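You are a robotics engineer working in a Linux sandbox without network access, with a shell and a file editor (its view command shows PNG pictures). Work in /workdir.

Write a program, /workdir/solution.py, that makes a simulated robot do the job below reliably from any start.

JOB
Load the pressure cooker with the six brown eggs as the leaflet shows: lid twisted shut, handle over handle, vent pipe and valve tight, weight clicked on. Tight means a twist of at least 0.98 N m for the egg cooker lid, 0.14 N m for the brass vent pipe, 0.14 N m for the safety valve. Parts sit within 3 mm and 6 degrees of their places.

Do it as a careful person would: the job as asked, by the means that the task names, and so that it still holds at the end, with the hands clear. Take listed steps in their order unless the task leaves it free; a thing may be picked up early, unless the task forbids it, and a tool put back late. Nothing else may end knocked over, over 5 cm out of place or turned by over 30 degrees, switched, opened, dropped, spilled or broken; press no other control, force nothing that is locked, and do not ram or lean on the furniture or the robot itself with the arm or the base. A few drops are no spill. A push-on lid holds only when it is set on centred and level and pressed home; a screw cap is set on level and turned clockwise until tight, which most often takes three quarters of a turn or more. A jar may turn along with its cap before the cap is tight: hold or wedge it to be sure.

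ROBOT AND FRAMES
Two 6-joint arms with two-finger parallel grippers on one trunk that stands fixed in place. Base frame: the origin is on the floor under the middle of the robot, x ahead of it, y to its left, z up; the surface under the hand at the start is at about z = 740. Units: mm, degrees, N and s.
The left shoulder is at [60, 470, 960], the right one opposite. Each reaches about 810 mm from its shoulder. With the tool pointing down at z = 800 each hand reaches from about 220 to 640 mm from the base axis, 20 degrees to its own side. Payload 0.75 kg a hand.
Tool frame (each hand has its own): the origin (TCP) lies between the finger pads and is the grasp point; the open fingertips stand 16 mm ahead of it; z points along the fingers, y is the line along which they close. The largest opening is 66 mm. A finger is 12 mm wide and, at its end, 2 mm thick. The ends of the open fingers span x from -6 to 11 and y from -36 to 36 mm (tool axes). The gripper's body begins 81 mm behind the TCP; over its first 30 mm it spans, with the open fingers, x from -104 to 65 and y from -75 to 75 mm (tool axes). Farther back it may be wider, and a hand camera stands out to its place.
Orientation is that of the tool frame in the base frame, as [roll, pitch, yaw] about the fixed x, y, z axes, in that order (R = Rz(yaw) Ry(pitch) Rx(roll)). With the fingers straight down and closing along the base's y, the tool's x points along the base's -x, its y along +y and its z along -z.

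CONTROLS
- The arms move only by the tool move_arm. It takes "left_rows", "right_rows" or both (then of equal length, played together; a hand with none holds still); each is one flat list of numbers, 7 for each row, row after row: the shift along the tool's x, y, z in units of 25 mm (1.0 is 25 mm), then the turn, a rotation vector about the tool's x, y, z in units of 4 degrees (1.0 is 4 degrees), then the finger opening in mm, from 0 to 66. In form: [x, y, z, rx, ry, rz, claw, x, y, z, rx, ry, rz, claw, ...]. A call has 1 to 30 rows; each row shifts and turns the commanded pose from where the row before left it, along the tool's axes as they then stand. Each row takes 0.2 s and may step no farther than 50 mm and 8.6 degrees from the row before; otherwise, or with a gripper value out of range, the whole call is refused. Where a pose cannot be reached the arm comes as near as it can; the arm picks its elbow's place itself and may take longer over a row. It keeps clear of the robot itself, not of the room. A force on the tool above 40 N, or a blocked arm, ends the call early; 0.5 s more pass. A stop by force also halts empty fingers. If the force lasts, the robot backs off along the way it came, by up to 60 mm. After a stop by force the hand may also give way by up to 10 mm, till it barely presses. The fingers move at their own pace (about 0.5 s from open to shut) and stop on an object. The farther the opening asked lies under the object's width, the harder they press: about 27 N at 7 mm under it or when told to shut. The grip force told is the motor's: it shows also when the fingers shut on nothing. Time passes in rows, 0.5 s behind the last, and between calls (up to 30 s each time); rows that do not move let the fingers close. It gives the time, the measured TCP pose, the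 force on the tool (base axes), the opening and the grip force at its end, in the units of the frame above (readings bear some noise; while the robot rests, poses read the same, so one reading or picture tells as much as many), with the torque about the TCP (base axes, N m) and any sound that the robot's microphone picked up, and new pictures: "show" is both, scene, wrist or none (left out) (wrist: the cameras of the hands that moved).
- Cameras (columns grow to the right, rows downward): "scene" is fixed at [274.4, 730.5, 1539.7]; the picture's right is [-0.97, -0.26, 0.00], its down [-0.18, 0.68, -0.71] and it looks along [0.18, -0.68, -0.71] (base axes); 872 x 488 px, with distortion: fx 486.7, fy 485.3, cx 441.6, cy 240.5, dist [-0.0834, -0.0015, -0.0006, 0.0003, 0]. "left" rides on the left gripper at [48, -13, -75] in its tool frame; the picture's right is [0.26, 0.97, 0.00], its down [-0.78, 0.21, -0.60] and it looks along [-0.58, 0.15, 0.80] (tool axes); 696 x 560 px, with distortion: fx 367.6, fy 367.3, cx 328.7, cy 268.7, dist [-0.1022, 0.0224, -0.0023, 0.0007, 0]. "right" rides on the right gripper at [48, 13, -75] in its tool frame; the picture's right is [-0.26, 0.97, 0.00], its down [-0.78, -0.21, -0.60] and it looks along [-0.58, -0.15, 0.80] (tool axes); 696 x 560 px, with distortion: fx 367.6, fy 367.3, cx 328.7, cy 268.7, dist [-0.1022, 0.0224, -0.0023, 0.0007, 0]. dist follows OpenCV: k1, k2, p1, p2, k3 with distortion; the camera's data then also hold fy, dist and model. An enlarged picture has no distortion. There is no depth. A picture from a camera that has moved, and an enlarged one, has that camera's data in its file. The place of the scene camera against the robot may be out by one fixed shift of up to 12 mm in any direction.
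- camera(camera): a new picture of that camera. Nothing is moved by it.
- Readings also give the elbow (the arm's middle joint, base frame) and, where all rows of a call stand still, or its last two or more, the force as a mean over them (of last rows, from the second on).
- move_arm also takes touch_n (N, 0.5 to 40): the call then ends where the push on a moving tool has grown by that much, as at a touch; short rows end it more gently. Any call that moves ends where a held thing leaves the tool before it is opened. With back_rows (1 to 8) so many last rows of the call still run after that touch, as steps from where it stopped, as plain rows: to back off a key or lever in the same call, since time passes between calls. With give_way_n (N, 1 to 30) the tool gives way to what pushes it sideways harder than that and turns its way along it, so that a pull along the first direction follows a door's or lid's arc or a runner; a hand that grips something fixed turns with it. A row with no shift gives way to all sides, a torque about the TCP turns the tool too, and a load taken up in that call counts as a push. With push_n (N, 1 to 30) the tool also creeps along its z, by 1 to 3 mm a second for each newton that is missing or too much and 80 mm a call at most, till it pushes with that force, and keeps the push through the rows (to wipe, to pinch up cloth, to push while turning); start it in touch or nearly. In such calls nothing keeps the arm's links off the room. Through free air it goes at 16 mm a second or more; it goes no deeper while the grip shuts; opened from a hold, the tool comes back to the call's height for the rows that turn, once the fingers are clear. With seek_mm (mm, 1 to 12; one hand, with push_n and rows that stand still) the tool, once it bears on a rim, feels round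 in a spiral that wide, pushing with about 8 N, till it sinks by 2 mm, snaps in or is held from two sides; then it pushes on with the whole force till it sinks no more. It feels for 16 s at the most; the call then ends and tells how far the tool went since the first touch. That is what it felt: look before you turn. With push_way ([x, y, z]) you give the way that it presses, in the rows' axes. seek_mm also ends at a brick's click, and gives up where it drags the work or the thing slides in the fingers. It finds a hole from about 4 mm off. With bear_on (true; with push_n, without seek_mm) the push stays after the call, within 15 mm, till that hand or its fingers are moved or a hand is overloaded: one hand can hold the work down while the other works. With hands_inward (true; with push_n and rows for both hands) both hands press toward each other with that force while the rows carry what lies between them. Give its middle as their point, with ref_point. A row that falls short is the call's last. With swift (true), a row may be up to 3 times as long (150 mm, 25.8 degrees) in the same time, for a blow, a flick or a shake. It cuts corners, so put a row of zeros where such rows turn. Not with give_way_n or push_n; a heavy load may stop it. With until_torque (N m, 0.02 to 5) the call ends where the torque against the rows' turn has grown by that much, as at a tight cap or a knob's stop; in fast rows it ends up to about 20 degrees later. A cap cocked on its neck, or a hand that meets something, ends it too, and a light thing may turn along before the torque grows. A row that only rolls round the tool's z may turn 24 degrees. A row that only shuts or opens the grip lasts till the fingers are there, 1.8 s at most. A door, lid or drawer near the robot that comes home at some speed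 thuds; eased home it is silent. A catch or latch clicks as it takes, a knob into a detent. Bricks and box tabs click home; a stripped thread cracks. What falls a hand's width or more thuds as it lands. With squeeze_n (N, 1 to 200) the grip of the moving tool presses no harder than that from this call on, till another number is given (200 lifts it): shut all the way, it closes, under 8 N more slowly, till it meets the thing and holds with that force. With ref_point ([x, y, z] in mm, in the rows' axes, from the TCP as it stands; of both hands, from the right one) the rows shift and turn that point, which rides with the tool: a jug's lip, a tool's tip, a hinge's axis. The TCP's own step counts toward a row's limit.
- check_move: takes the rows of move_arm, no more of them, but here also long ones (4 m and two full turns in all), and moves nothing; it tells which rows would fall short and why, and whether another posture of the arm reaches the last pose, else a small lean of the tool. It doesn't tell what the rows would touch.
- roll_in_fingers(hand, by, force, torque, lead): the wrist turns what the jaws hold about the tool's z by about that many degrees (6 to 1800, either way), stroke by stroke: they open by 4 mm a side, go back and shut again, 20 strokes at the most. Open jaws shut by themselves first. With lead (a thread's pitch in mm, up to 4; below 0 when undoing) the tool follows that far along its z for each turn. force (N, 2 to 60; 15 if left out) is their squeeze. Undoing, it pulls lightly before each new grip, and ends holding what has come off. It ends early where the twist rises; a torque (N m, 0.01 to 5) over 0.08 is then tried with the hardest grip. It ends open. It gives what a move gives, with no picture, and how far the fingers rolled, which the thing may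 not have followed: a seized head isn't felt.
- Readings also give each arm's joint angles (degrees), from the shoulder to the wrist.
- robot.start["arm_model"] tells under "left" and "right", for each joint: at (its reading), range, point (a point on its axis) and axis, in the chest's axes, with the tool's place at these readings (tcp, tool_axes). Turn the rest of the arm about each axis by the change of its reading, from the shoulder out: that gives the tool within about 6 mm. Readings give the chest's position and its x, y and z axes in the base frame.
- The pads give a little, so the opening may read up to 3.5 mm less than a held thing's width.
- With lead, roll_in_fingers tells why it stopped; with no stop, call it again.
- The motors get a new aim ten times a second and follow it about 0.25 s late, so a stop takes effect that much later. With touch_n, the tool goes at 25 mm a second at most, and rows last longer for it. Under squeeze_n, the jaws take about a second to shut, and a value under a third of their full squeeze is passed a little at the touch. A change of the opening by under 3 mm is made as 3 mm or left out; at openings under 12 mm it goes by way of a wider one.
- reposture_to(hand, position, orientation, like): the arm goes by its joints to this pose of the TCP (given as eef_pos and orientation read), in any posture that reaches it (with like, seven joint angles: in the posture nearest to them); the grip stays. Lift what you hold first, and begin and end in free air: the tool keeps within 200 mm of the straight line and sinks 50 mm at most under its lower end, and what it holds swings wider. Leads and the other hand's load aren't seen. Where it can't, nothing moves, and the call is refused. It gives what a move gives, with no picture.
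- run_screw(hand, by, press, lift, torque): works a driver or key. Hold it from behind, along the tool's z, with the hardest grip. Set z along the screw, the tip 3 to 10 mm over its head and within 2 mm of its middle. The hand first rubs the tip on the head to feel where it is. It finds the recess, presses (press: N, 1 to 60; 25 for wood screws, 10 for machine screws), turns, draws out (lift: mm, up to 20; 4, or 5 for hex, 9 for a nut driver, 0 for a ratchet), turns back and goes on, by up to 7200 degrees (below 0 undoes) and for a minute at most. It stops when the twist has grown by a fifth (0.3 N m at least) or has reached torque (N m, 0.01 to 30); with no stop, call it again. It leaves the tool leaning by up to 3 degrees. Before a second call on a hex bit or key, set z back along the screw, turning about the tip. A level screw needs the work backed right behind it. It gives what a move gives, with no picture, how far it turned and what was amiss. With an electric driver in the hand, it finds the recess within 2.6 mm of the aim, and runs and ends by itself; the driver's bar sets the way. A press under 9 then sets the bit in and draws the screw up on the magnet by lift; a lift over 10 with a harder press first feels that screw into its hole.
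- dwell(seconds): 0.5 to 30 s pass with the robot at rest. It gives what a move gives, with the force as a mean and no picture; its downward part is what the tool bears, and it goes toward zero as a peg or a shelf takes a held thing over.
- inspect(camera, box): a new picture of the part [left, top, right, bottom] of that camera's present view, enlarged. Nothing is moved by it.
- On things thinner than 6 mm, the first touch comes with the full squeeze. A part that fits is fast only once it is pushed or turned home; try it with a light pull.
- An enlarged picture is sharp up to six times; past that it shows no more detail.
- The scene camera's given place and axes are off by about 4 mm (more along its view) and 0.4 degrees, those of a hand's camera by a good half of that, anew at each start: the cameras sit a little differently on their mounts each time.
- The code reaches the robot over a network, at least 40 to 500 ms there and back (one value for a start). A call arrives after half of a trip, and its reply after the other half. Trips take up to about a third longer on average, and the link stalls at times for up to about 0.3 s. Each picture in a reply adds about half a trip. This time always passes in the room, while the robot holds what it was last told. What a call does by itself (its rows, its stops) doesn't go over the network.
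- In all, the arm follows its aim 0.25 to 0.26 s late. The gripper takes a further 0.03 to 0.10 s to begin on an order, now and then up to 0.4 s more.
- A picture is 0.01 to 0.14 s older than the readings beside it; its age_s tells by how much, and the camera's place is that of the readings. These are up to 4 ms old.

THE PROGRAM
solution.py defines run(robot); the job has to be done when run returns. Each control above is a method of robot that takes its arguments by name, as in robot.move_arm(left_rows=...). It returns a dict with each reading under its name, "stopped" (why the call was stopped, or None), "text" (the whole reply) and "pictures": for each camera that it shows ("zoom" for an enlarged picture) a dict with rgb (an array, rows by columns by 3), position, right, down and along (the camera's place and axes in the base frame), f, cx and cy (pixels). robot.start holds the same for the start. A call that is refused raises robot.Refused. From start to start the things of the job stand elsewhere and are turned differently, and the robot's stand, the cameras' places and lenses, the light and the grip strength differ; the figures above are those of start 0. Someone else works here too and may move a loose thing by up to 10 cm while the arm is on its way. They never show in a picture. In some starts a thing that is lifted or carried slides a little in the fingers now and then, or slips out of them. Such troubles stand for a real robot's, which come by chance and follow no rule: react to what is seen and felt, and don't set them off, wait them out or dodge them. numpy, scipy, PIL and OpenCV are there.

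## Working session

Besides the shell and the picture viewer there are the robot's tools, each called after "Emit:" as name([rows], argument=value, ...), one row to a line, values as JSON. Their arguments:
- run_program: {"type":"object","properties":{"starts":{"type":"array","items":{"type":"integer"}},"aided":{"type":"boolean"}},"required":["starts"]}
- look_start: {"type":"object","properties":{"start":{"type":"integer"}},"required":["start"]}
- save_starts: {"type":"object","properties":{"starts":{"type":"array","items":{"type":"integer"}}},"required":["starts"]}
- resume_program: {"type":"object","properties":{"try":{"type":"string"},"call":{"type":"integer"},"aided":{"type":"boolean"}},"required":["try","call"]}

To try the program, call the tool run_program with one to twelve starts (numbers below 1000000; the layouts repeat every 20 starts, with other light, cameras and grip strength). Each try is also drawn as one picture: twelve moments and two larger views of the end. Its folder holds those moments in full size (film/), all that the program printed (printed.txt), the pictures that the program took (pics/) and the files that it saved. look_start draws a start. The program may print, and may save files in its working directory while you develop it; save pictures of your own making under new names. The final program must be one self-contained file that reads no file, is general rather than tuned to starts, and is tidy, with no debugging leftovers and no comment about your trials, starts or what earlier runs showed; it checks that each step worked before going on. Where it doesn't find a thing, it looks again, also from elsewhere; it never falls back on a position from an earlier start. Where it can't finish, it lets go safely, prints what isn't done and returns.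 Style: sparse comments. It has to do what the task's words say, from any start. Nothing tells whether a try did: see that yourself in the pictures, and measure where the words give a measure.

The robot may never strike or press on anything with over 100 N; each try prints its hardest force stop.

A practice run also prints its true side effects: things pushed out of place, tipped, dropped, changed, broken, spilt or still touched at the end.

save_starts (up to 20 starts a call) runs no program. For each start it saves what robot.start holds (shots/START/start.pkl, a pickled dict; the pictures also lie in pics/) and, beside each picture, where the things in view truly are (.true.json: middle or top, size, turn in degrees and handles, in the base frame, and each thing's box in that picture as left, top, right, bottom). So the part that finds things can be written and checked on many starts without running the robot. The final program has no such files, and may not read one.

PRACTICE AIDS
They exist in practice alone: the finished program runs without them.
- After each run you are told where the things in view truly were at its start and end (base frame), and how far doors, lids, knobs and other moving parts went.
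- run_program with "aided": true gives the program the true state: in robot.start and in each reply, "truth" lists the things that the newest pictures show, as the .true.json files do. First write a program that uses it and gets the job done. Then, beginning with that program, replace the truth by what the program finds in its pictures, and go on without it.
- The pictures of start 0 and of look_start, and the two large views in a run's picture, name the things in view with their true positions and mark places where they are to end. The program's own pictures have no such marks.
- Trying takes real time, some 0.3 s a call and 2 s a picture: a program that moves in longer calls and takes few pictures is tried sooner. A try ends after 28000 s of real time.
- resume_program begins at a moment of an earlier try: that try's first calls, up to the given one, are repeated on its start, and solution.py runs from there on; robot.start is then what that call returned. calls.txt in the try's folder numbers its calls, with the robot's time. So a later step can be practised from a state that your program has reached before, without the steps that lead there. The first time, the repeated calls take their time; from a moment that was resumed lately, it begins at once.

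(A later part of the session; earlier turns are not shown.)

Emit:
run_program(starts=[60,61,62,63,64,65,66,67,68,69,70,71], aided=true)

```text
start 60: the program ran to its end; ended at 829 s after 701 calls; force stops 0; side effects: none; picture: runs/056_start60/film.png
truly, at the start (base frame, mm): egg rack middle [570.0, -275.0, 797.0], turned -90.0 degrees; brown egg middle [433.0, -270.0, 785.0], turned -90.0 degrees; brown egg middle [433.0, -335.0, 785.0], turned -90.0 degrees; brown egg middle [433.0, -400.0, 785.0], turned -90.0 degrees; brown egg middle [371.0, -270.0, 785.0], turned -90.0 degrees; brown egg middle [371.0, -335.0, 785.0], turned -90.0 degrees; brown egg middle [371.0, -400.0, 785.0], turned -90.0 degrees; egg cooker lid middle [502.0, 236.0, 779.0], turned -55.0 degrees; brass vent pipe middle [380.0, 370.0, 777.0], turned -90.0 degrees; safety valve middle [380.0, 305.0, 768.0], turned -90.0 degrees; whistle weight middle [380.0, 240.0, 770.0], turned -90.0 degrees; egg cooker pot middle [508.0, -51.0, 802.0], turned -50.0 degrees; cooker parts board middle [500.0, -20.0, 754.0], turned -90.0 degrees
truly, at the end (base frame, mm): egg cooker lid middle [414.0, 31.0, 869.0], turned -13.0 degrees; safety valve middle [439.0, 145.0, 884.0], turned -15.0 degrees; whistle weight middle [426.0, 88.0, 910.0], turned -65.0 degrees
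[559] twists [0.0, 0.0, 0.25, 0.35] 22.0
[632] twists [0.0, 0.0, 0.18, 0.39] 22.3
step 14 done at t=821/821 attempt 0
calls 701 looks 108 cpu 73 wall 1164

start 61: the program ran to its end; ended at 978 s after 716 calls; force stops 0; side effects: none; picture: runs/056_start61/film.png
truly, at the start (base frame, mm): egg rack middle [570.0, -275.0, 797.0], turned -90.0 degrees; brown egg middle [433.0, -270.0, 785.0], turned -90.0 degrees; brown egg middle [433.0, -335.0, 785.0], turned -90.0 degrees; brown egg middle [433.0, -400.0, 785.0], turned -90.0 degrees; brown egg middle [371.0, -270.0, 785.0], turned -90.0 degrees; brown egg middle [371.0, -335.0, 785.0], turned -90.0 degrees; brown egg middle [371.0, -400.0, 785.0], turned -90.0 degrees; egg cooker lid middle [502.0, 236.0, 779.0], turned -55.0 degrees; brass vent pipe middle [380.0, 370.0, 777.0], turned -90.0 degrees; safety valve middle [380.0, 305.0, 768.0], turned -90.0 degrees; whistle weight middle [380.0, 240.0, 770.0], turned -90.0 degrees; egg cooker pot middle [508.0, -51.0, 802.0], turned -50.0 degrees; cooker parts board middle [500.0, -20.0, 754.0], turned -90.0 degrees
truly, at the end (base frame, mm): egg cooker lid middle [417.0, 29.0, 869.0], turned -10.0 degrees; brass vent pipe middle [427.0, 86.0, 893.0], turned -10.0 degrees; safety valve middle [437.0, 144.0, 884.0], turned -7.0 degrees; whistle weight middle [427.0, 86.0, 910.0], turned -67.0 degrees
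[565] twists [0.0, 0.0, 0.21, 0.18, 0.23, 0.25] 22.1
[645] twists [0.0, 0.0, 0.15, 0.23, 0.25] 22.3
step 14 done at t=969/969 attempt 0
calls 716 looks 108 cpu 72 wall 1300

start 62: the program ran to its end; ended at 1104 s after 845 calls; force stops 0; side effects: none; picture: runs/056_start62/film.png
truly, at the start (base frame, mm): egg rack middle [570.0, -275.0, 797.0], turned -90.0 degrees; brown egg middle [433.0, -270.0, 785.0], turned -90.0 degrees; brown egg middle [433.0, -335.0, 785.0], turned -90.0 degrees; brown egg middle [433.0, -400.0, 785.0], turned -90.0 degrees; brown egg middle [371.0, -270.0, 785.0], turned -90.0 degrees; brown egg middle [371.0, -335.0, 785.0], turned -90.0 degrees; brown egg middle [371.0, -400.0, 785.0], turned -90.0 degrees; egg cooker lid middle [502.0, 236.0, 779.0], turned -55.0 degrees; brass vent pipe middle [380.0, 370.0, 777.0], turned -90.0 degrees; safety valve middle [380.0, 305.0, 768.0], turned -90.0 degrees; whistle weight middle [380.0, 240.0, 770.0], turned -90.0 degrees; egg cooker pot middle [508.0, -51.0, 802.0], turned -50.0 degrees; cooker parts board middle [500.0, -20.0, 754.0], turned -90.0 degrees
truly, at the end (base frame, mm): egg cooker lid middle [422.0, 29.0, 869.0], turned -8.0 degrees; brass vent pipe middle [430.0, 87.0, 893.0], turned -8.0 degrees; safety valve middle [438.0, 145.0, 884.0], turned -3.0 degrees; whistle weight middle [430.0, 87.0, 910.0], turned -8.0 degrees
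[388] Again: the egg sits badly in the fingers
[416] twins [0.93, -0.11, 0.41, -0.51] [[-0.02, -0.0, 1.0], [0.02, 0.0, -1.0], [-0.56, -0.02, 0.83], [0.56, 0.02, -0.83]]
[474] Again: the load has been set right and needs another look
step 9 done at t=624/624 attempt 2
[694] twists [0.0, 0.0, 0.19, 0.19, 0.23, 0.23] 22.0
[768] twists [0.0, 0.0, 0.19, 0.23, 0.27] 22.3
step 14 done at t=1096/1096 attempt 0
calls 845 looks 133 cpu 93 wall 1445

start 63: the program ran to its end; ended at 945 s after 709 calls; force stops 0; side effects: none; picture: runs/056_start63/film.png
truly, at the start (base frame, mm): egg rack middle [570.0, -275.0, 797.0], turned -90.0 degrees; brown egg middle [433.0, -270.0, 785.0], turned -90.0 degrees; brown egg middle [433.0, -335.0, 785.0], turned -90.0 degrees; brown egg middle [433.0, -400.0, 785.0], turned -90.0 degrees; brown egg middle [371.0, -270.0, 785.0], turned -90.0 degrees; brown egg middle [371.0, -335.0, 785.0], turned -90.0 degrees; brown egg middle [371.0, -400.0, 785.0], turned -90.0 degrees; egg cooker lid middle [502.0, 236.0, 779.0], turned -55.0 degrees; brass vent pipe middle [380.0, 370.0, 777.0], turned -90.0 degrees; safety valve middle [380.0, 305.0, 768.0], turned -90.0 degrees; whistle weight middle [380.0, 240.0, 770.0], turned -90.0 degrees; egg cooker pot middle [508.0, -51.0, 802.0], turned -50.0 degrees; cooker parts board middle [500.0, -20.0, 754.0], turned -90.0 degrees
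truly, at the end (base frame, mm): egg cooker lid middle [420.0, 29.0, 869.0], turned -8.0 degrees; brass vent pipe middle [429.0, 87.0, 893.0], turned -6.0 degrees; safety valve middle [437.0, 144.0, 884.0], turned -6.0 degrees; whistle weight middle [429.0, 87.0, 910.0], turned -76.0 degrees
[566] twists [0.0, 0.0, 0.21, 0.24] 22.1
[639] twists [0.0, 0.0, 0.26, 0.32] 22.1
step 14 done at t=937/937 attempt 0
calls 709 looks 108 cpu 70 wall 1277

start 64: the program ran to its end; ended at 1006 s after 829 calls; force stops 0; side effects: none; picture: runs/056_start64/film.png
truly, at the start (base frame, mm): egg rack middle [570.0, -275.0, 797.0], turned -90.0 degrees; brown egg middle [433.0, -270.0, 785.0], turned -90.0 degrees; brown egg middle [433.0, -335.0, 785.0], turned -90.0 degrees; brown egg middle [433.0, -400.0, 785.0], turned -90.0 degrees; brown egg middle [371.0, -270.0, 785.0], turned -90.0 degrees; brown egg middle [371.0, -335.0, 785.0], turned -90.0 degrees; brown egg middle [371.0, -400.0, 785.0], turned -90.0 degrees; egg cooker lid middle [502.0, 237.0, 779.0], turned -55.0 degrees; brass vent pipe middle [380.0, 370.0, 777.0], turned -90.0 degrees; safety valve middle [380.0, 305.0, 768.0], turned -90.0 degrees; whistle weight middle [380.0, 240.0, 770.0], turned -90.0 degrees; egg cooker pot middle [508.0, -51.0, 802.0], turned -50.0 degrees; cooker parts board middle [500.0, -20.0, 754.0], turned -90.0 degrees
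truly, at the end (base frame, mm): brown egg middle [375.0, 98.0, 791.0], turned -18.0 degrees; egg cooker lid middle [422.0, 29.0, 869.0], turned -10.0 degrees; brass vent pipe middle [432.0, 87.0, 893.0], turned -8.0 degrees; safety valve middle [442.0, 144.0, 884.0], turned -2.0 degrees; whistle weight middle [432.0, 87.0, 910.0], turned -67.0 degrees
[381] Again: the egg sits badly in the fingers
[409] twins [0.4, -0.54, 0.91, -0.07] [[-0.59, -0.04, 0.81], [0.59, 0.04, -0.81], [0.0, 0.01, 1.0], [-0.0, -0.01, -1.0]]
[471] Again: the load has been set right and needs another look
step 9 done at t=573/573 attempt 2
[688] twists [0.0, 0.0, 0.21, 0.22] 22.2
[761] twists [0.0, 0.0, 0.26, 0.24] 22.4
step 14 done at t=998/998 attempt 0
calls 829 looks 129 cpu 82 wall 1359

start 65: the program ran to its end; ended at 936 s after 747 calls; force stops 0; side effects: none; picture: runs/056_start65/film.png
truly, at the start (base frame, mm): egg rack middle [570.0, -275.0, 797.0], turned -90.0 degrees; brown egg middle [433.0, -270.0, 785.0], turned -90.0 degrees; brown egg middle [433.0, -335.0, 785.0], turned -90.0 degrees; brown egg middle [433.0, -400.0, 785.0], turned -90.0 degrees; brown egg middle [371.0, -270.0, 785.0], turned -90.0 degrees; brown egg middle [371.0, -335.0, 785.0], turned -90.0 degrees; brown egg middle [371.0, -400.0, 785.0], turned -90.0 degrees; egg cooker lid middle [502.0, 237.0, 779.0], turned -55.0 degrees; brass vent pipe middle [380.0, 370.0, 777.0], turned -90.0 degrees; safety valve middle [380.0, 305.0, 768.0], turned -90.0 degrees; whistle weight middle [380.0, 240.0, 770.0], turned -90.0 degrees; egg cooker pot middle [508.0, -51.0, 802.0], turned -50.0 degrees; cooker parts board middle [500.0, -20.0, 754.0], turned -90.0 degrees
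truly, at the end (base frame, mm): egg cooker lid middle [423.0, 31.0, 869.0], turned -9.0 degrees; brass vent pipe middle [432.0, 89.0, 893.0], turned -11.0 degrees; safety valve middle [441.0, 146.0, 884.0], turned -5.0 degrees; whistle weight middle [432.0, 89.0, 910.0], turned -67.0 degrees
[98] Again: the rack is not centred in the pot
step 2 done at t=174/174 attempt 1
[603] twists [0.0, 0.0, 0.2, 0.2, 0.2, 0.24] 22.1
[678] twists [0.0, 0.0, 0.2, 0.27] 22.3
step 14 done at t=928/928 attempt 0
calls 747 looks 115 cpu 74 wall 1291

start 66: the program ran to its end; ended at 852 s after 705 calls; force stops 0; side effects: none; picture: runs/056_start66/film.png
truly, at the start (base frame, mm): egg rack middle [570.0, -275.0, 797.0], turned -90.0 degrees; brown egg middle [433.0, -270.0, 785.0], turned -90.0 degrees; brown egg middle [433.0, -335.0, 785.0], turned -90.0 degrees; brown egg middle [433.0, -400.0, 785.0], turned -90.0 degrees; brown egg middle [371.0, -270.0, 785.0], turned -90.0 degrees; brown egg middle [371.0, -335.0, 785.0], turned -90.0 degrees; brown egg middle [371.0, -400.0, 785.0], turned -90.0 degrees; egg cooker lid middle [502.0, 237.0, 779.0], turned -55.0 degrees; brass vent pipe middle [380.0, 370.0, 777.0], turned -90.0 degrees; safety valve middle [380.0, 305.0, 768.0], turned -90.0 degrees; whistle weight middle [380.0, 240.0, 770.0], turned -90.0 degrees; egg cooker pot middle [508.0, -51.0, 802.0], turned -50.0 degrees; cooker parts board middle [500.0, -20.0, 754.0], turned -90.0 degrees
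truly, at the end (base frame, mm): egg cooker lid middle [423.0, 33.0, 869.0], turned -9.0 degrees; safety valve middle [441.0, 148.0, 884.0], turned -6.0 degrees; whistle weight middle [432.0, 90.0, 910.0], turned -66.0 degrees
[558] twists [0.0, 0.0, 0.23, 0.2] 22.0
[635] twists [0.0, 0.0, 0.19, 0.23, 0.2] 22.3
step 14 done at t=844/844 attempt 0
calls 705 looks 108 cpu 72 wall 1177

start 67: the program ran to its end; ended at 846 s after 698 calls; force stops 0; side effects: none; picture: runs/056_start67/film.png
truly, at the start (base frame, mm): egg rack middle [570.0, -275.0, 797.0], turned -90.0 degrees; brown egg middle [433.0, -270.0, 785.0], turned -90.0 degrees; brown egg middle [433.0, -335.0, 785.0], turned -90.0 degrees; brown egg middle [433.0, -400.0, 785.0], turned -90.0 degrees; brown egg middle [371.0, -270.0, 785.0], turned -90.0 degrees; brown egg middle [371.0, -335.0, 785.0], turned -90.0 degrees; brown egg middle [371.0, -400.0, 785.0], turned -90.0 degrees; egg cooker lid middle [502.0, 236.0, 779.0], turned -55.0 degrees; brass vent pipe middle [380.0, 370.0, 777.0], turned -90.0 degrees; safety valve middle [380.0, 305.0, 768.0], turned -90.0 degrees; whistle weight middle [380.0, 240.0, 770.0], turned -90.0 degrees; egg cooker pot middle [508.0, -51.0, 802.0], turned -50.0 degrees; cooker parts board middle [500.0, -20.0, 754.0], turned -90.0 degrees
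truly, at the end (base frame, mm): egg cooker lid middle [422.0, 31.0, 869.0], turned -8.0 degrees; brass vent pipe middle [431.0, 89.0, 893.0], turned -6.0 degrees; safety valve middle [439.0, 146.0, 884.0], turned -4.0 degrees; whistle weight middle [431.0, 89.0, 910.0], turned -71.0 degrees
[556] twists [0.0, 0.0, 0.04, 0.02, 0.12, 0.18, 0.16, 0.18, 0.24] 22.2
[631] twists [0.0, 0.0, 0.18, 0.29] 22.2
step 14 done at t=838/838 attempt 0
calls 698 looks 108 cpu 71 wall 1209

start 68: the program ran to its end; ended at 1114 s after 712 calls; force stops 0; side effects: none; picture: runs/056_start68/film.png
truly, at the start (base frame, mm): egg rack middle [570.0, -275.0, 797.0], turned -90.0 degrees; brown egg middle [433.0, -270.0, 785.0], turned -90.0 degrees; brown egg middle [433.0, -335.0, 785.0], turned -90.0 degrees; brown egg middle [433.0, -400.0, 785.0], turned -90.0 degrees; brown egg middle [371.0, -270.0, 785.0], turned -90.0 degrees; brown egg middle [371.0, -335.0, 785.0], turned -90.0 degrees; brown egg middle [371.0, -400.0, 785.0], turned -90.0 degrees; egg cooker lid middle [502.0, 236.0, 779.0], turned -55.0 degrees; brass vent pipe middle [380.0, 370.0, 777.0], turned -90.0 degrees; safety valve middle [380.0, 305.0, 768.0], turned -90.0 degrees; whistle weight middle [380.0, 240.0, 770.0], turned -90.0 degrees; egg cooker pot middle [508.0, -51.0, 802.0], turned -50.0 degrees; cooker parts board middle [500.0, -20.0, 754.0], turned -90.0 degrees
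truly, at the end (base frame, mm): egg cooker lid middle [428.0, 31.0, 869.0], turned -9.0 degrees; safety valve middle [447.0, 146.0, 884.0], turned -2.0 degrees; whistle weight middle [438.0, 89.0, 910.0], turned -152.0 degrees
[558] twists [0.0, 0.0, 0.1, 0.19, 0.2, 0.26] 22.0
[633] twists [0.0, 0.0, 0.23, 0.25] 22.2
step 14 done at t=1103/1103 attempt 0
calls 712 looks 113 cpu 72 wall 1488

start 69: the program ran to its end; ended at 628 s after 394 calls; force stops 0; side effects: pc pot is still touched; picture: runs/056_start69/film.png
truly, at the start (base frame, mm): egg rack middle [570.0, -275.0, 797.0], turned -90.0 degrees; brown egg middle [433.0, -270.0, 785.0], turned -90.0 degrees; brown egg middle [433.0, -335.0, 785.0], turned -90.0 degrees; brown egg middle [433.0, -400.0, 785.0], turned -90.0 degrees; brown egg middle [371.0, -270.0, 785.0], turned -90.0 degrees; brown egg middle [371.0, -335.0, 785.0], turned -90.0 degrees; brown egg middle [371.0, -400.0, 785.0], turned -90.0 degrees; egg cooker lid middle [502.0, 236.0, 779.0], turned -55.0 degrees; brass vent pipe middle [380.0, 370.0, 777.0], turned -90.0 degrees; safety valve middle [380.0, 305.0, 768.0], turned -90.0 degrees; whistle weight middle [380.0, 240.0, 770.0], turned -90.0 degrees; egg cooker pot middle [508.0, -51.0, 802.0], turned -50.0 degrees; cooker parts board middle [500.0, -20.0, 754.0], turned -90.0 degrees
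truly, at the end (base frame, mm): egg rack middle [446.0, -111.0, 801.0], turned -109.0 degrees; brown egg middle [426.0, -166.0, 791.0], turned 26.0 degrees; brown egg middle [503.0, -101.0, 791.0], turned -49.0 degrees; brown egg middle [408.0, -67.0, 791.0], turned -81.0 degrees; brown egg middle [483.0, -155.0, 791.0], turned -100.0 degrees; brown egg middle [464.0, -57.0, 791.0], turned -93.0 degrees; brown egg middle [388.0, -122.0, 791.0], turned -56.0 degrees; egg cooker lid middle [499.0, 236.0, 779.0], turned -55.0 degrees; brass vent pipe middle [380.0, 370.0, 777.0], turned -90.0 degrees; safety valve middle [380.0, 305.0, 768.0], turned -90.0 degrees; egg cooker pot middle [408.0, -143.0, 802.0], turned -49.0 degrees; cooker parts board middle [500.0, -20.0, 754.0], turned -90.0 degrees; cooker leaflet middle [846.0, -33.0, 873.0], turned -84.0 degrees
[385] Again: the lid slipped out
[386] Again: the lid slipped out
[387] Again: the lid slipped out
[388] Again: the lid slipped out
[389] Again: the lid slipped out
[390] Again: the lid slipped out
[391] Again: the lid slipped out
[391] Stopped: too many attempts. Not done: the lid onto the pot, twisting the lid shut, screwing the vent pipe in, screwing the safety valve in, clicking the weight on
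[394] Not done: taking the hands clear
calls 394 looks 64 cpu 40 wall 749

start 70: the program ran to its end; ended at 1143 s after 843 calls; force stops 0; side effects: none; picture: runs/056_start70/film.png
truly, at the start (base frame, mm): egg rack middle [570.0, -275.0, 797.0], turned -90.0 degrees; brown egg middle [433.0, -270.0, 785.0], turned -90.0 degrees; brown egg middle [433.0, -335.0, 785.0], turned -90.0 degrees; brown egg middle [433.0, -400.0, 785.0], turned -90.0 degrees; brown egg middle [371.0, -270.0, 785.0], turned -90.0 degrees; brown egg middle [371.0, -335.0, 785.0], turned -90.0 degrees; brown egg middle [371.0, -400.0, 785.0], turned -90.0 degrees; egg cooker lid middle [502.0, 236.0, 779.0], turned -55.0 degrees; brass vent pipe middle [380.0, 370.0, 777.0], turned -90.0 degrees; safety valve middle [380.0, 305.0, 768.0], turned -90.0 degrees; whistle weight middle [380.0, 240.0, 770.0], turned -90.0 degrees; egg cooker pot middle [508.0, -51.0, 802.0], turned -50.0 degrees; cooker parts board middle [500.0, -20.0, 754.0], turned -90.0 degrees
truly, at the end (base frame, mm): brown egg middle [380.0, 99.0, 791.0], turned -16.0 degrees; egg cooker lid middle [428.0, 31.0, 869.0], turned -9.0 degrees; safety valve middle [446.0, 146.0, 884.0], turned -2.0 degrees; whistle weight middle [437.0, 89.0, 910.0], turned -67.0 degrees
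[394] Again: the egg sits badly in the fingers
[423] twins [0.92, -0.13, 0.49, -0.54] [[-0.01, -0.01, 1.0], [0.01, 0.01, -1.0], [-0.57, -0.04, 0.82], [0.57, 0.04, -0.82]]
[480] Again: the load has been set right and needs another look
step 9 done at t=656/656 attempt 2
[700] twists [0.0, 0.0, 0.15, 0.11, 0.01, 0.11, 0.14, 0.21, 0.21, 0.2, 0.19, 0.2, 0.27] 22.2
[775] twists [0.0, 0.0, 0.2, 0.26] 22.2
step 14 done at t=1133/1133 attempt 0
calls 843 looks 129 cpu 87 wall 1490

start 71: the program ran to its end; ended at 875 s after 708 calls; force stops 0; side effects: none; picture: runs/056_start71/film.png
truly, at the start (base frame, mm): egg rack middle [570.0, -275.0, 797.0], turned -90.0 degrees; brown egg middle [433.0, -270.0, 785.0], turned -90.0 degrees; brown egg middle [433.0, -335.0, 785.0], turned -90.0 degrees; brown egg middle [433.0, -400.0, 785.0], turned -90.0 degrees; brown egg middle [371.0, -270.0, 785.0], turned -90.0 degrees; brown egg middle [371.0, -335.0, 785.0], turned -90.0 degrees; brown egg middle [371.0, -400.0, 785.0], turned -90.0 degrees; egg cooker lid middle [502.0, 236.0, 779.0], turned -55.0 degrees; brass vent pipe middle [380.0, 370.0, 777.0], turned -90.0 degrees; safety valve middle [380.0, 305.0, 768.0], turned -90.0 degrees; whistle weight middle [380.0, 240.0, 770.0], turned -90.0 degrees; egg cooker pot middle [508.0, -51.0, 802.0], turned -50.0 degrees; cooker parts board middle [500.0, -20.0, 754.0], turned -90.0 degrees
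truly, at the end (base frame, mm): egg cooker lid middle [425.0, 23.0, 869.0], turned -8.0 degrees; brass vent pipe middle [434.0, 81.0, 893.0], turned -8.0 degrees; safety valve middle [442.0, 138.0, 884.0], turned -6.0 degrees; whistle weight middle [434.0, 81.0, 910.0], turned -68.0 degrees
[558] twists [0.0, 0.0, 0.21, 0.23] 22.4
[637] twists [0.0, 0.0, 0.2, 0.26] 22.1
step 14 done at t=867/867 attempt 0
calls 708 looks 108 cpu 73 wall 1237
```

```bash
cd /workdir; sed -n '/checkpoint 09/,$p' runs/056_start69/log.txt | grep -v supp | cut -c1-260 | head -50
```

```text
== checkpoint 09 call 358
   [359] r n21 at [ 303.4 -228.5  912. ] lag [ 4.1  2.2  0.4 -0.6  0.5  0.8] F [ 4.5  6.6 -0.3] M [-0.09, 0.05, -0.08] gap 65.9
  look 61 [360] right at [ 303.4 -228.5  912. ]
     pot 0.83/0/325 [ 440.4 -107.7  751.5] 221.6; egg 0.69/0/23; egg 0.84/0/51; egg 0.82/0/54; egg 0.83/0/57; egg 0.79/0/51
   [361] r n3 at [ 307.8 -227.3  872.3] lag [-0.5  1.4  0.2 -0.1 -0.1  0.1] F [0.2 1.5 2.6] M [-0.01, 0.09, -0.17] gap 48.8
  look 62 [362] right at [ 307.8 -227.3  872.3]
     pot 0.87/2/320 [ 440.4 -107.7  751.5] 221.5; egg 0.80/1/58; egg 0.68/0/41; egg 0.76/0/60; egg 0.71/0/25
   [369] r fingers 0 {'squeeze_n': 200} gap 30.0 force 24.6 at [ 307.3 -225.3  828. ]
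   [370] r fingers 0 {} gap 30.0 force 25.4 at [ 307.3 -225.3  828. ]
   [371] l n25 at [485.5 226.5 887. ] lag [ 5.2  9.2  4.  -0.8 -0.6  0.2] F [-10.2   4.3  -0.1] M [0.03, -0.14, 0.05] gap 65.9
   [372] l n1 at [488.2 235.5 884.1] lag [ 2.4  0.1  5.7 -0.4 -0.9  0.3] F [ 8.8 -3.4 -0.2] M [0.11, 0.01, 0.08] gap 65.9
  look 63 [373] left at [488.2 235.5 884.1]
     lid 0.85/1/158 [544.5 272.3 751.9] 215.3; pot 0.64/0/52 [ 441.  -108.3  751.5] 221.5; safety valve 0.78/2/71 [374.5 306.1 763.9] 0.5
   [374] l n3 at [491.4 234.6 848.4] lag [ 0.   0.3  1.5 -0.1 -0.4  0.2] F [ 1.7 -1.3  2.5] M [0.09, 0.06, 0.01] gap 42.9
  look 64 [375] left at [491.4 234.6 848.4]
     lid 0.87/2/180 [544.2 272.5 751.9] 215.3; safety valve 0.70/1/74 [374.2 306.  763.9] 0.5
   [382] l fingers 0 {'squeeze_n': 200} gap 27.8 force 25.4 at [491.3 235.1 803.9]
   [383] l fingers 0 {} gap 27.8 force 24.5 at [491.3 235.1 803.9]
   NOTE gripped: lid est [544.1 272.5 752. ] yaw 215.3 tilt 0.0 [-0. -0.] | true [549.9 269.6 752. ] yaw 215 tilt 0 z [752.0, 806.0] 
   [385] move_arm {} | stopped in row 6 (left hand): the held thing left the tool; the commanded pose is now the measured one | stopped in row 6 (left hand): the held thing left the tool; the commanded pose is now the measured one
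   [385] l n16 at [491.6 235.3 848.2] lag [-0.2  0.1  0.4  0.   0.2 -0.1] F [ 3.8 -2.   0.6] M [0.11, 0.06, 0.03] gap 0.0
Again: the lid slipped out
Again: the lid slipped out
Again: the lid slipped out
Again: the lid slipped out
Again: the lid slipped out
Again: the lid slipped out
Again: the lid slipped out
Stopped: too many attempts. Not done: the lid onto the pot, twisting the lid shut, screwing the vent pipe in, screwing the safety valve in, clicking the weight on
Not done: taking the hands clear
calls 394 looks 64 cpu 40 wall 749
```

```bash
cd /workdir; cat t33.py; python3 t33.py '056*' | cut -c1-220
```

```text
import sys,re,glob,numpy as np
for f in [f for a in sys.argv[1:] for f in sorted(glob.glob(f'runs/{a}/log.txt'))]:
    L=open(f).read().split('\n'); out=[]
    for i,l in enumerate(L):
        if 'NOTE set down' in l and 'egg' in l:
            off=re.findall(r'\[([^]]*)\]',l); o=np.array(off[0].split(),float); tz=float(off[3].split()[2]) if len(off)>3 else 0
        if 'NOTE left' in l and ('egg est' in l or 'rack est' in l):
            m=re.search(r'pot [^[]*\[([^]]*)\].*?rack [^[]*\[([^]]*)\]',L[i-1])
            if not m: continue
            d=np.array(m[2].split(),float)-np.array(m[1].split(),float)
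            tl=re.search(r'true.*tilt (\d+)',l)
            out.append(('e[%.1f %.1f %.1f|%d]t%s '%(*o,tz-791,tl[1] if tl else '?') if 'egg' in l else '')+'(%.1f,%.1f)'%tuple(d[:2]))
    print(f[5:16],'  '.join(out))
056_start60 (-0.8,0.2)  e[1.0 0.5 0.0|0]t0 (-0.5,0.3)  e[0.5 0.8 0.0|1]t1 (-0.2,0.4)  e[0.6 0.2 -0.9|0]t0 (0.0,0.4)  e[0.3 0.6 -0.6|0]t0 (0.5,0.6)  e[-0.3 0.1 -0.5|0]t0 (0.6,0.7)  e[0.0 -0.1 -0.5|0]t0 (0.7,0.6)
056_start61 (0.3,0.4)  e[-0.9 -0.4 -0.7|0]t1 (-0.1,-0.2)  e[-0.4 -0.2 -0.8|1]t1 (-0.4,-0.4)  e[-0.4 -0.4 -0.9|0]t1 (-0.4,-0.5)  e[0.7 0.2 0.2|1]t3 (-0.5,-0.7)  e[0.5 -0.1 -0.5|0]t1 (-0.4,-0.5)  e[0.3 0.0 -0.5|0]t0 (-0.2,
056_start62 (0.0,0.9)  e[-0.2 0.1 -1.3|0]t0 (0.0,0.9)  e[-0.2 -0.4 -1.4|0]t1 (-0.1,0.9)  e[-0.1 -0.6 -0.9|1]t9 (0.0,0.9)  e[1.5 0.3 0.5|2]t3 (0.1,1.0)  e[0.7 0.3 -0.8|1]t4 (0.5,1.4)  e[0.2 -0.2 -1.1|0]t2 (0.9,1.7)  e[0.5
056_start63 (-0.3,-0.4)  e[0.6 0.6 -0.7|0]t0 (-0.3,-0.4)  e[-0.2 0.2 -1.3|0]t1 (0.0,-0.4)  e[0.2 -0.0 -0.6|0]t2 (0.0,-0.5)  e[-0.4 0.2 -1.0|1]t3 (0.1,-0.6)  e[-0.9 -0.9 -0.4|1]t4 (0.0,-0.6)  e[0.2 -0.3 -0.6|0]t0 (-0.1,-0
056_start64 (0.1,0.2)  e[0.3 0.2 -0.5|0]t0 (0.1,0.3)  e[1.4 -0.0 -0.0|1]t2 (0.7,0.3)  e[-0.2 -0.4 -0.6|0]t8 (1.0,0.4)  e[-0.4 0.3 -0.5|0]t1 (1.0,0.5)  e[-0.4 -0.0 -0.7|0]t0 (1.0,0.4)  e[0.4 0.2 0.1|0]t0 (1.0,0.4)  e[-0.2
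056_start65 (-2.0,1.4)  (-0.1,-0.8)  e[-0.2 -0.0 -0.5|0]t1 (-0.5,-1.0)  e[0.5 0.3 -0.4|1]t1 (-0.3,-1.1)  e[0.4 -0.0 -0.5|0]t0 (-0.1,-1.0)  e[-0.6 -0.0 -0.8|0]t0 (-0.2,-1.1)  e[-0.2 -0.0 -0.8|0]t1 (-0.3,-1.3)  e[0.1 0.4 0
056_start66 (-1.2,-0.2)  e[-1.1 -0.7 -1.0|0]t1 (-1.6,-0.8)  e[0.4 -0.5 0.8|2]t5 (-1.6,-1.3)  e[-0.4 -0.7 -1.1|0]t1 (-1.8,-1.3)  e[-0.3 -0.2 -1.0|0]t1 (-1.7,-1.4)  e[0.5 0.8 0.2|1]t3 (-1.6,-1.1)  e[-0.0 -0.6 -0.4|1]t1 (-1
056_start67 (-0.6,0.3)  e[0.0 0.2 -0.9|0]t0 (-0.6,0.3)  e[0.7 -0.3 -0.4|1]t1 (-0.2,0.3)  e[0.3 -0.3 -0.8|0]t1 (0.0,0.1)  e[0.6 0.6 0.2|1]t1 (0.4,0.1)  e[-0.4 0.2 -1.1|0]t1 (0.3,0.1)  e[0.7 -0.2 -0.8|0]t1 (0.5,0.2)
056_start68 (0.7,-0.3)  e[0.6 0.4 -0.7|0]t1 (0.8,-0.3)  e[-0.3 0.4 0.1|1]t0 (0.9,-0.2)  e[0.6 0.3 -0.7|0]t0 (1.0,-0.1)  e[0.6 0.1 0.2|1]t1 (1.0,0.1)  e[-0.7 -0.1 -0.8|0]t1 (1.0,0.1)  e[0.3 0.6 0.5|1]t1 (1.1,0.1)
056_start69 (0.4,0.1)  e[-0.4 -0.5 -0.5|0]t0 (0.2,-0.1)  e[-0.4 -0.6 -0.6|0]t0 (0.2,-0.4)  e[-0.2 -0.1 -0.8|0]t0 (0.3,-0.4)  e[0.7 -0.0 -0.0|1]t1 (0.3,-0.4)  e[0.3 -0.5 -0.3|1]t3 (0.3,-0.4)  e[-0.4 -0.2 -0.3|1]t1 (0.5,-0
056_start70 (0.1,0.5)  e[0.6 0.3 -0.5|0]t0 (0.2,0.3)  e[0.4 -0.3 -0.8|0]t1 (0.2,0.4)  e[1.1 0.1 0.7|2]t10 (0.8,0.6)  e[0.4 -1.0 -0.2|2]t3 (0.8,0.6)  e[-0.3 -0.1 -0.7|0]t0 (0.9,0.6)  e[0.1 -0.1 -0.8|0]t0 (1.0,0.6)  e[0.8 
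056_start71 (0.2,0.9)  e[0.4 0.2 -1.0|0]t0 (0.5,0.8)  e[-0.1 0.4 -1.2|0]t1 (0.8,0.7)  e[0.3 -0.3 0.1|1]t1 (1.0,0.7)  e[0.7 -0.1 0.5|1]t4 (1.0,0.8)  e[-0.6 -0.2 -0.8|0]t1 (1.2,1.0)  e[0.0 0.3 -0.7|0]t0 (1.2,1.0)
```

```bash
cd /workdir; sed -n '/checkpoint 08/,/checkpoint 09/p' runs/056_start62/log.txt | grep -E "NOTE|Again|twins" | cut -c1-230
```

```text
   NOTE checked True [-0.1  0.3  0.5]: egg est [ 431.6 -171.9  791.3] yaw 128.5 tilt 1.5 [-0.4  1.4] | true [ 430. -173.  791.] yaw 0 tilt 0 z [763.0, 819.0] 
   NOTE checked True [-0.1  0.3  0. ]: egg est [ 502.9 -101.2  790.8] yaw 44.3 tilt 1.1 [-1.1  0.2] | true [ 502. -102.  791.] yaw 0 tilt 1 z [763.0, 820.0] 
   NOTE checked True [ 0.8  1.  -0.2]: egg est [406.9 -74.  790.6] yaw 6.6 tilt 9.8 [6.4 7.4] | true [406. -75. 791.] yaw 0 tilt 9 z [759.0, 823.0] 
   NOTE checked True [-0.4  0.   0.1]: egg est [ 487.3 -157.4  790.9] yaw 197.8 tilt 2.0 [-1.9 -0.8] | true [ 486. -158.  791.] yaw 0 tilt 3 z [762.0, 820.0] 
   NOTE checked True [-0.5  0.2 -0.2]: egg est [461.7 -60.  790.6] yaw 1.4 tilt 4.5 [-4.5 -0.5] | true [460. -61. 791.] yaw 0 tilt 4 z [761.0, 821.0] 
   NOTE checked True [-0.3  0.3 -0.2]: egg est [ 390.5 -130.6  790.7] yaw 32.8 tilt 2.4 [-1.8 -1.5] | true [ 389. -132.  791.] yaw 0 tilt 2 z [762.0, 820.0] 
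   NOTE checked [-2.  -0.5  4.2] -0.4: rack est [ 446.9 -116.2  755.6] yaw 314.7 tilt 0.3 [-0.2  0.1] | true [ 446. -117.  756.] yaw 255 tilt 0 z [756.0, 846.0] 
   NOTE checked: pot est [ 445.9 -118.   751.5] yaw 225.1 tilt 0.2 [-0.2  0.1] | true [ 444.3 -118.7  752. ] yaw 225 tilt 0 z [752.0, 852.0] 
   NOTE gripped: egg est [407.  -73.8 790.3] yaw 6.7 tilt 9.0 [5.5 7.1] | true [405. -75. 791.] yaw 0 tilt 9 z [759.0, 823.0] 
   NOTE lifted: egg est [407.7 -76.2 832.5] yaw 6.5 tilt 7.9 [5.3 5.9] | true [406. -77. 834.] yaw 0 tilt 9 z [802.0, 866.0] 
   NOTE over room -2.5 [ 1.  -0.1 10.3]: egg est [407.5 -75.1 844.2] yaw 8.4 tilt 0.5 [ 0.3 -0.4] | true [406. -76. 845.] yaw 0 tilt 1 z [817.0, 874.0] 
Again: the egg sits badly in the fingers
   NOTE over home: egg est [ 434.7 -396.9  813.5] yaw 359.7 tilt 0.8 [ 0.2 -0.7] | true [ 434. -398.  813.] yaw 0 tilt 1 z [785.0, 842.0] 
   NOTE home [ 0.3 -0.6 -0.5]: egg est [ 434.1 -398.8  784.7] yaw 0.0 tilt 0.1 [-0.1 -0.1] | true [ 433. -400.  785.] yaw 0 tilt 2 z [756.0, 814.0] 
twins [0.93, -0.11, 0.41, -0.51] [[-0.02, -0.0, 1.0], [0.02, 0.0, -1.0], [-0.56, -0.02, 0.83], [0.56, 0.02, -0.83]]
   NOTE found: egg est [ 433.6 -397.9  786.2] yaw 52.8 tilt 5.5 [-4.7  2.8] | true [ 433. -400.  785.] yaw 0 tilt 2 z [756.0, 814.0] 
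   NOTE checked True [-0.  -0.   0.5]: egg est [ 431.3 -172.3  791.3] yaw 128.9 tilt 1.6 [-0.2  1.6] | true [ 430. -173.  791.] yaw 0 tilt 0 z [763.0, 819.0] 
   NOTE checked True [-0.4  0.3 -0. ]: egg est [ 502.4 -101.3  790.8] yaw 44.5 tilt 0.8 [-0.8 -0.1] | true [ 501. -102.  791.] yaw 0 tilt 1 z [763.0, 820.0] 
   NOTE checked True [  27.9 -323.    -4.3]: egg est [ 433.7 -398.1  786.5] yaw 52.8 tilt 5.4 [-4.6  2.8] | true [ 433. -400.  785.] yaw 0 tilt 2 z [756.0, 814.0] 
   NOTE checked True [-0.3 -0.1  0. ]: egg est [ 487.2 -157.7  790.8] yaw 197.9 tilt 2.4 [-2.3 -0.7] | true [ 486. -159.  791.] yaw 0 tilt 3 z [762.0, 820.0] 
   NOTE checked True [-1.   0.1 -0.2]: egg est [461.  -60.3 790.6] yaw 1.3 tilt 4.0 [-3.9 -0.6] | true [460. -61. 791.] yaw 0 tilt 4 z [762.0, 821.0] 
   NOTE checked True [-0.3 -0.2  0.2]: egg est [ 390.3 -131.3  791. ] yaw 33.1 tilt 1.1 [ 0.  -1.1] | true [ 389. -132.  791.] yaw 0 tilt 1 z [763.0, 820.0] 
   NOTE checked [-1.9 -0.5  4.2] -0.5: rack est [ 446.7 -116.4  755.6] yaw 314.7 tilt 0.3 [-0.2  0.2] | true [ 445. -117.  756.] yaw 255 tilt 0 z [756.0, 846.0] 
   NOTE checked: pot est [ 445.6 -118.   751.5] yaw 225.3 tilt 0.2 [-0.2  0.1] | true [ 444.3 -118.7  752. ] yaw 225 tilt 0 z [752.0, 852.0] 
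   NOTE gripped: egg est [ 433.6 -398.1  786.4] yaw 54.1 tilt 6.7 [-5.   4.4] | true [ 433. -400.  785.] yaw 0 tilt 2 z [756.0, 814.0] 
   NOTE lifted: egg est [ 433.  -398.5  829.8] yaw 54.1 tilt 4.5 [-3.6  2.7] | true [ 433. -400.  829.] yaw 0 tilt 2 z [800.0, 858.0] 
   NOTE over room 1.2 [-0.3 -0.2 10.2]: egg est [406.  -75.2 844.4] yaw 92.0 tilt 2.7 [-2.7 -0.4] | true [404. -76. 845.] yaw 0 tilt 2 z [816.0, 874.0] 
   NOTE set down [ 0.5 -0.2  0.3]: egg est [406.4 -75.3 791.1] yaw 92.0 tilt 2.8 [-2.7 -0.5] | true [405. -76. 792.] yaw 0 tilt 2 z [763.0, 821.0] 
   NOTE left True [-0.7 -0.5 -1.2]: egg est [405.1 -75.8 789.6] yaw 92.1 tilt 1.9 [-1.9  0.2] | true [404. -76. 791.] yaw 0 tilt 4 z [762.0, 821.0] 
Again: the load has been set right and needs another look
   NOTE checked True [-0.  -0.   0.3]: egg est [ 431.4 -172.4  791.1] yaw 128.5 tilt 1.8 [-0.2  1.8] | true [ 430. -173.  791.] yaw 0 tilt 0 z [763.0, 819.0] 
   NOTE checked True [-0.3  0.4 -0.2]: egg est [ 502.4 -101.2  790.6] yaw 44.5 tilt 1.8 [-1.6  0.7] | true [ 501. -102.  791.] yaw 0 tilt 1 z [763.0, 820.0] 
   NOTE checked True [-0.9 -0.2 -0.3]: egg est [404.8 -75.5 790.5] yaw 92.2 tilt 2.2 [-2.2  0.1] | true [404. -76. 791.] yaw 0 tilt 4 z [762.0, 821.0] 
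   NOTE checked True [-0.3 -0.  -0. ]: egg est [ 487.2 -157.6  790.8] yaw 197.9 tilt 2.2 [-2.1 -0.6] | true [ 486. -159.  791.] yaw 0 tilt 3 z [762.0, 820.0] 
   NOTE checked True [-0.9  0.2 -0.2]: egg est [460.9 -60.2 790.6] yaw 1.3 tilt 4.7 [-4.6 -0.8] | true [460. -61. 791.] yaw 0 tilt 4 z [762.0, 821.0] 
   NOTE checked True [-0.2 -0.1  0.2]: egg est [ 390.3 -131.3  791. ] yaw 33.2 tilt 1.9 [ 0.2 -1.9] | true [ 389. -132.  791.] yaw 0 tilt 1 z [763.0, 820.0] 
   NOTE checked [-1.8 -0.4  4.1] -0.6: rack est [ 446.6 -116.4  755.6] yaw 314.8 tilt 0.3 [-0.3  0.2] | true [ 445. -117.  756.] yaw 255 tilt 0 z [756.0, 846.0] 
   NOTE checked: pot est [ 445.6 -118.   751.5] yaw 225.4 tilt 0.2 [-0.2  0.1] | true [ 444.3 -118.7  752. ] yaw 225 tilt 0 z [752.0, 852.0] 
```

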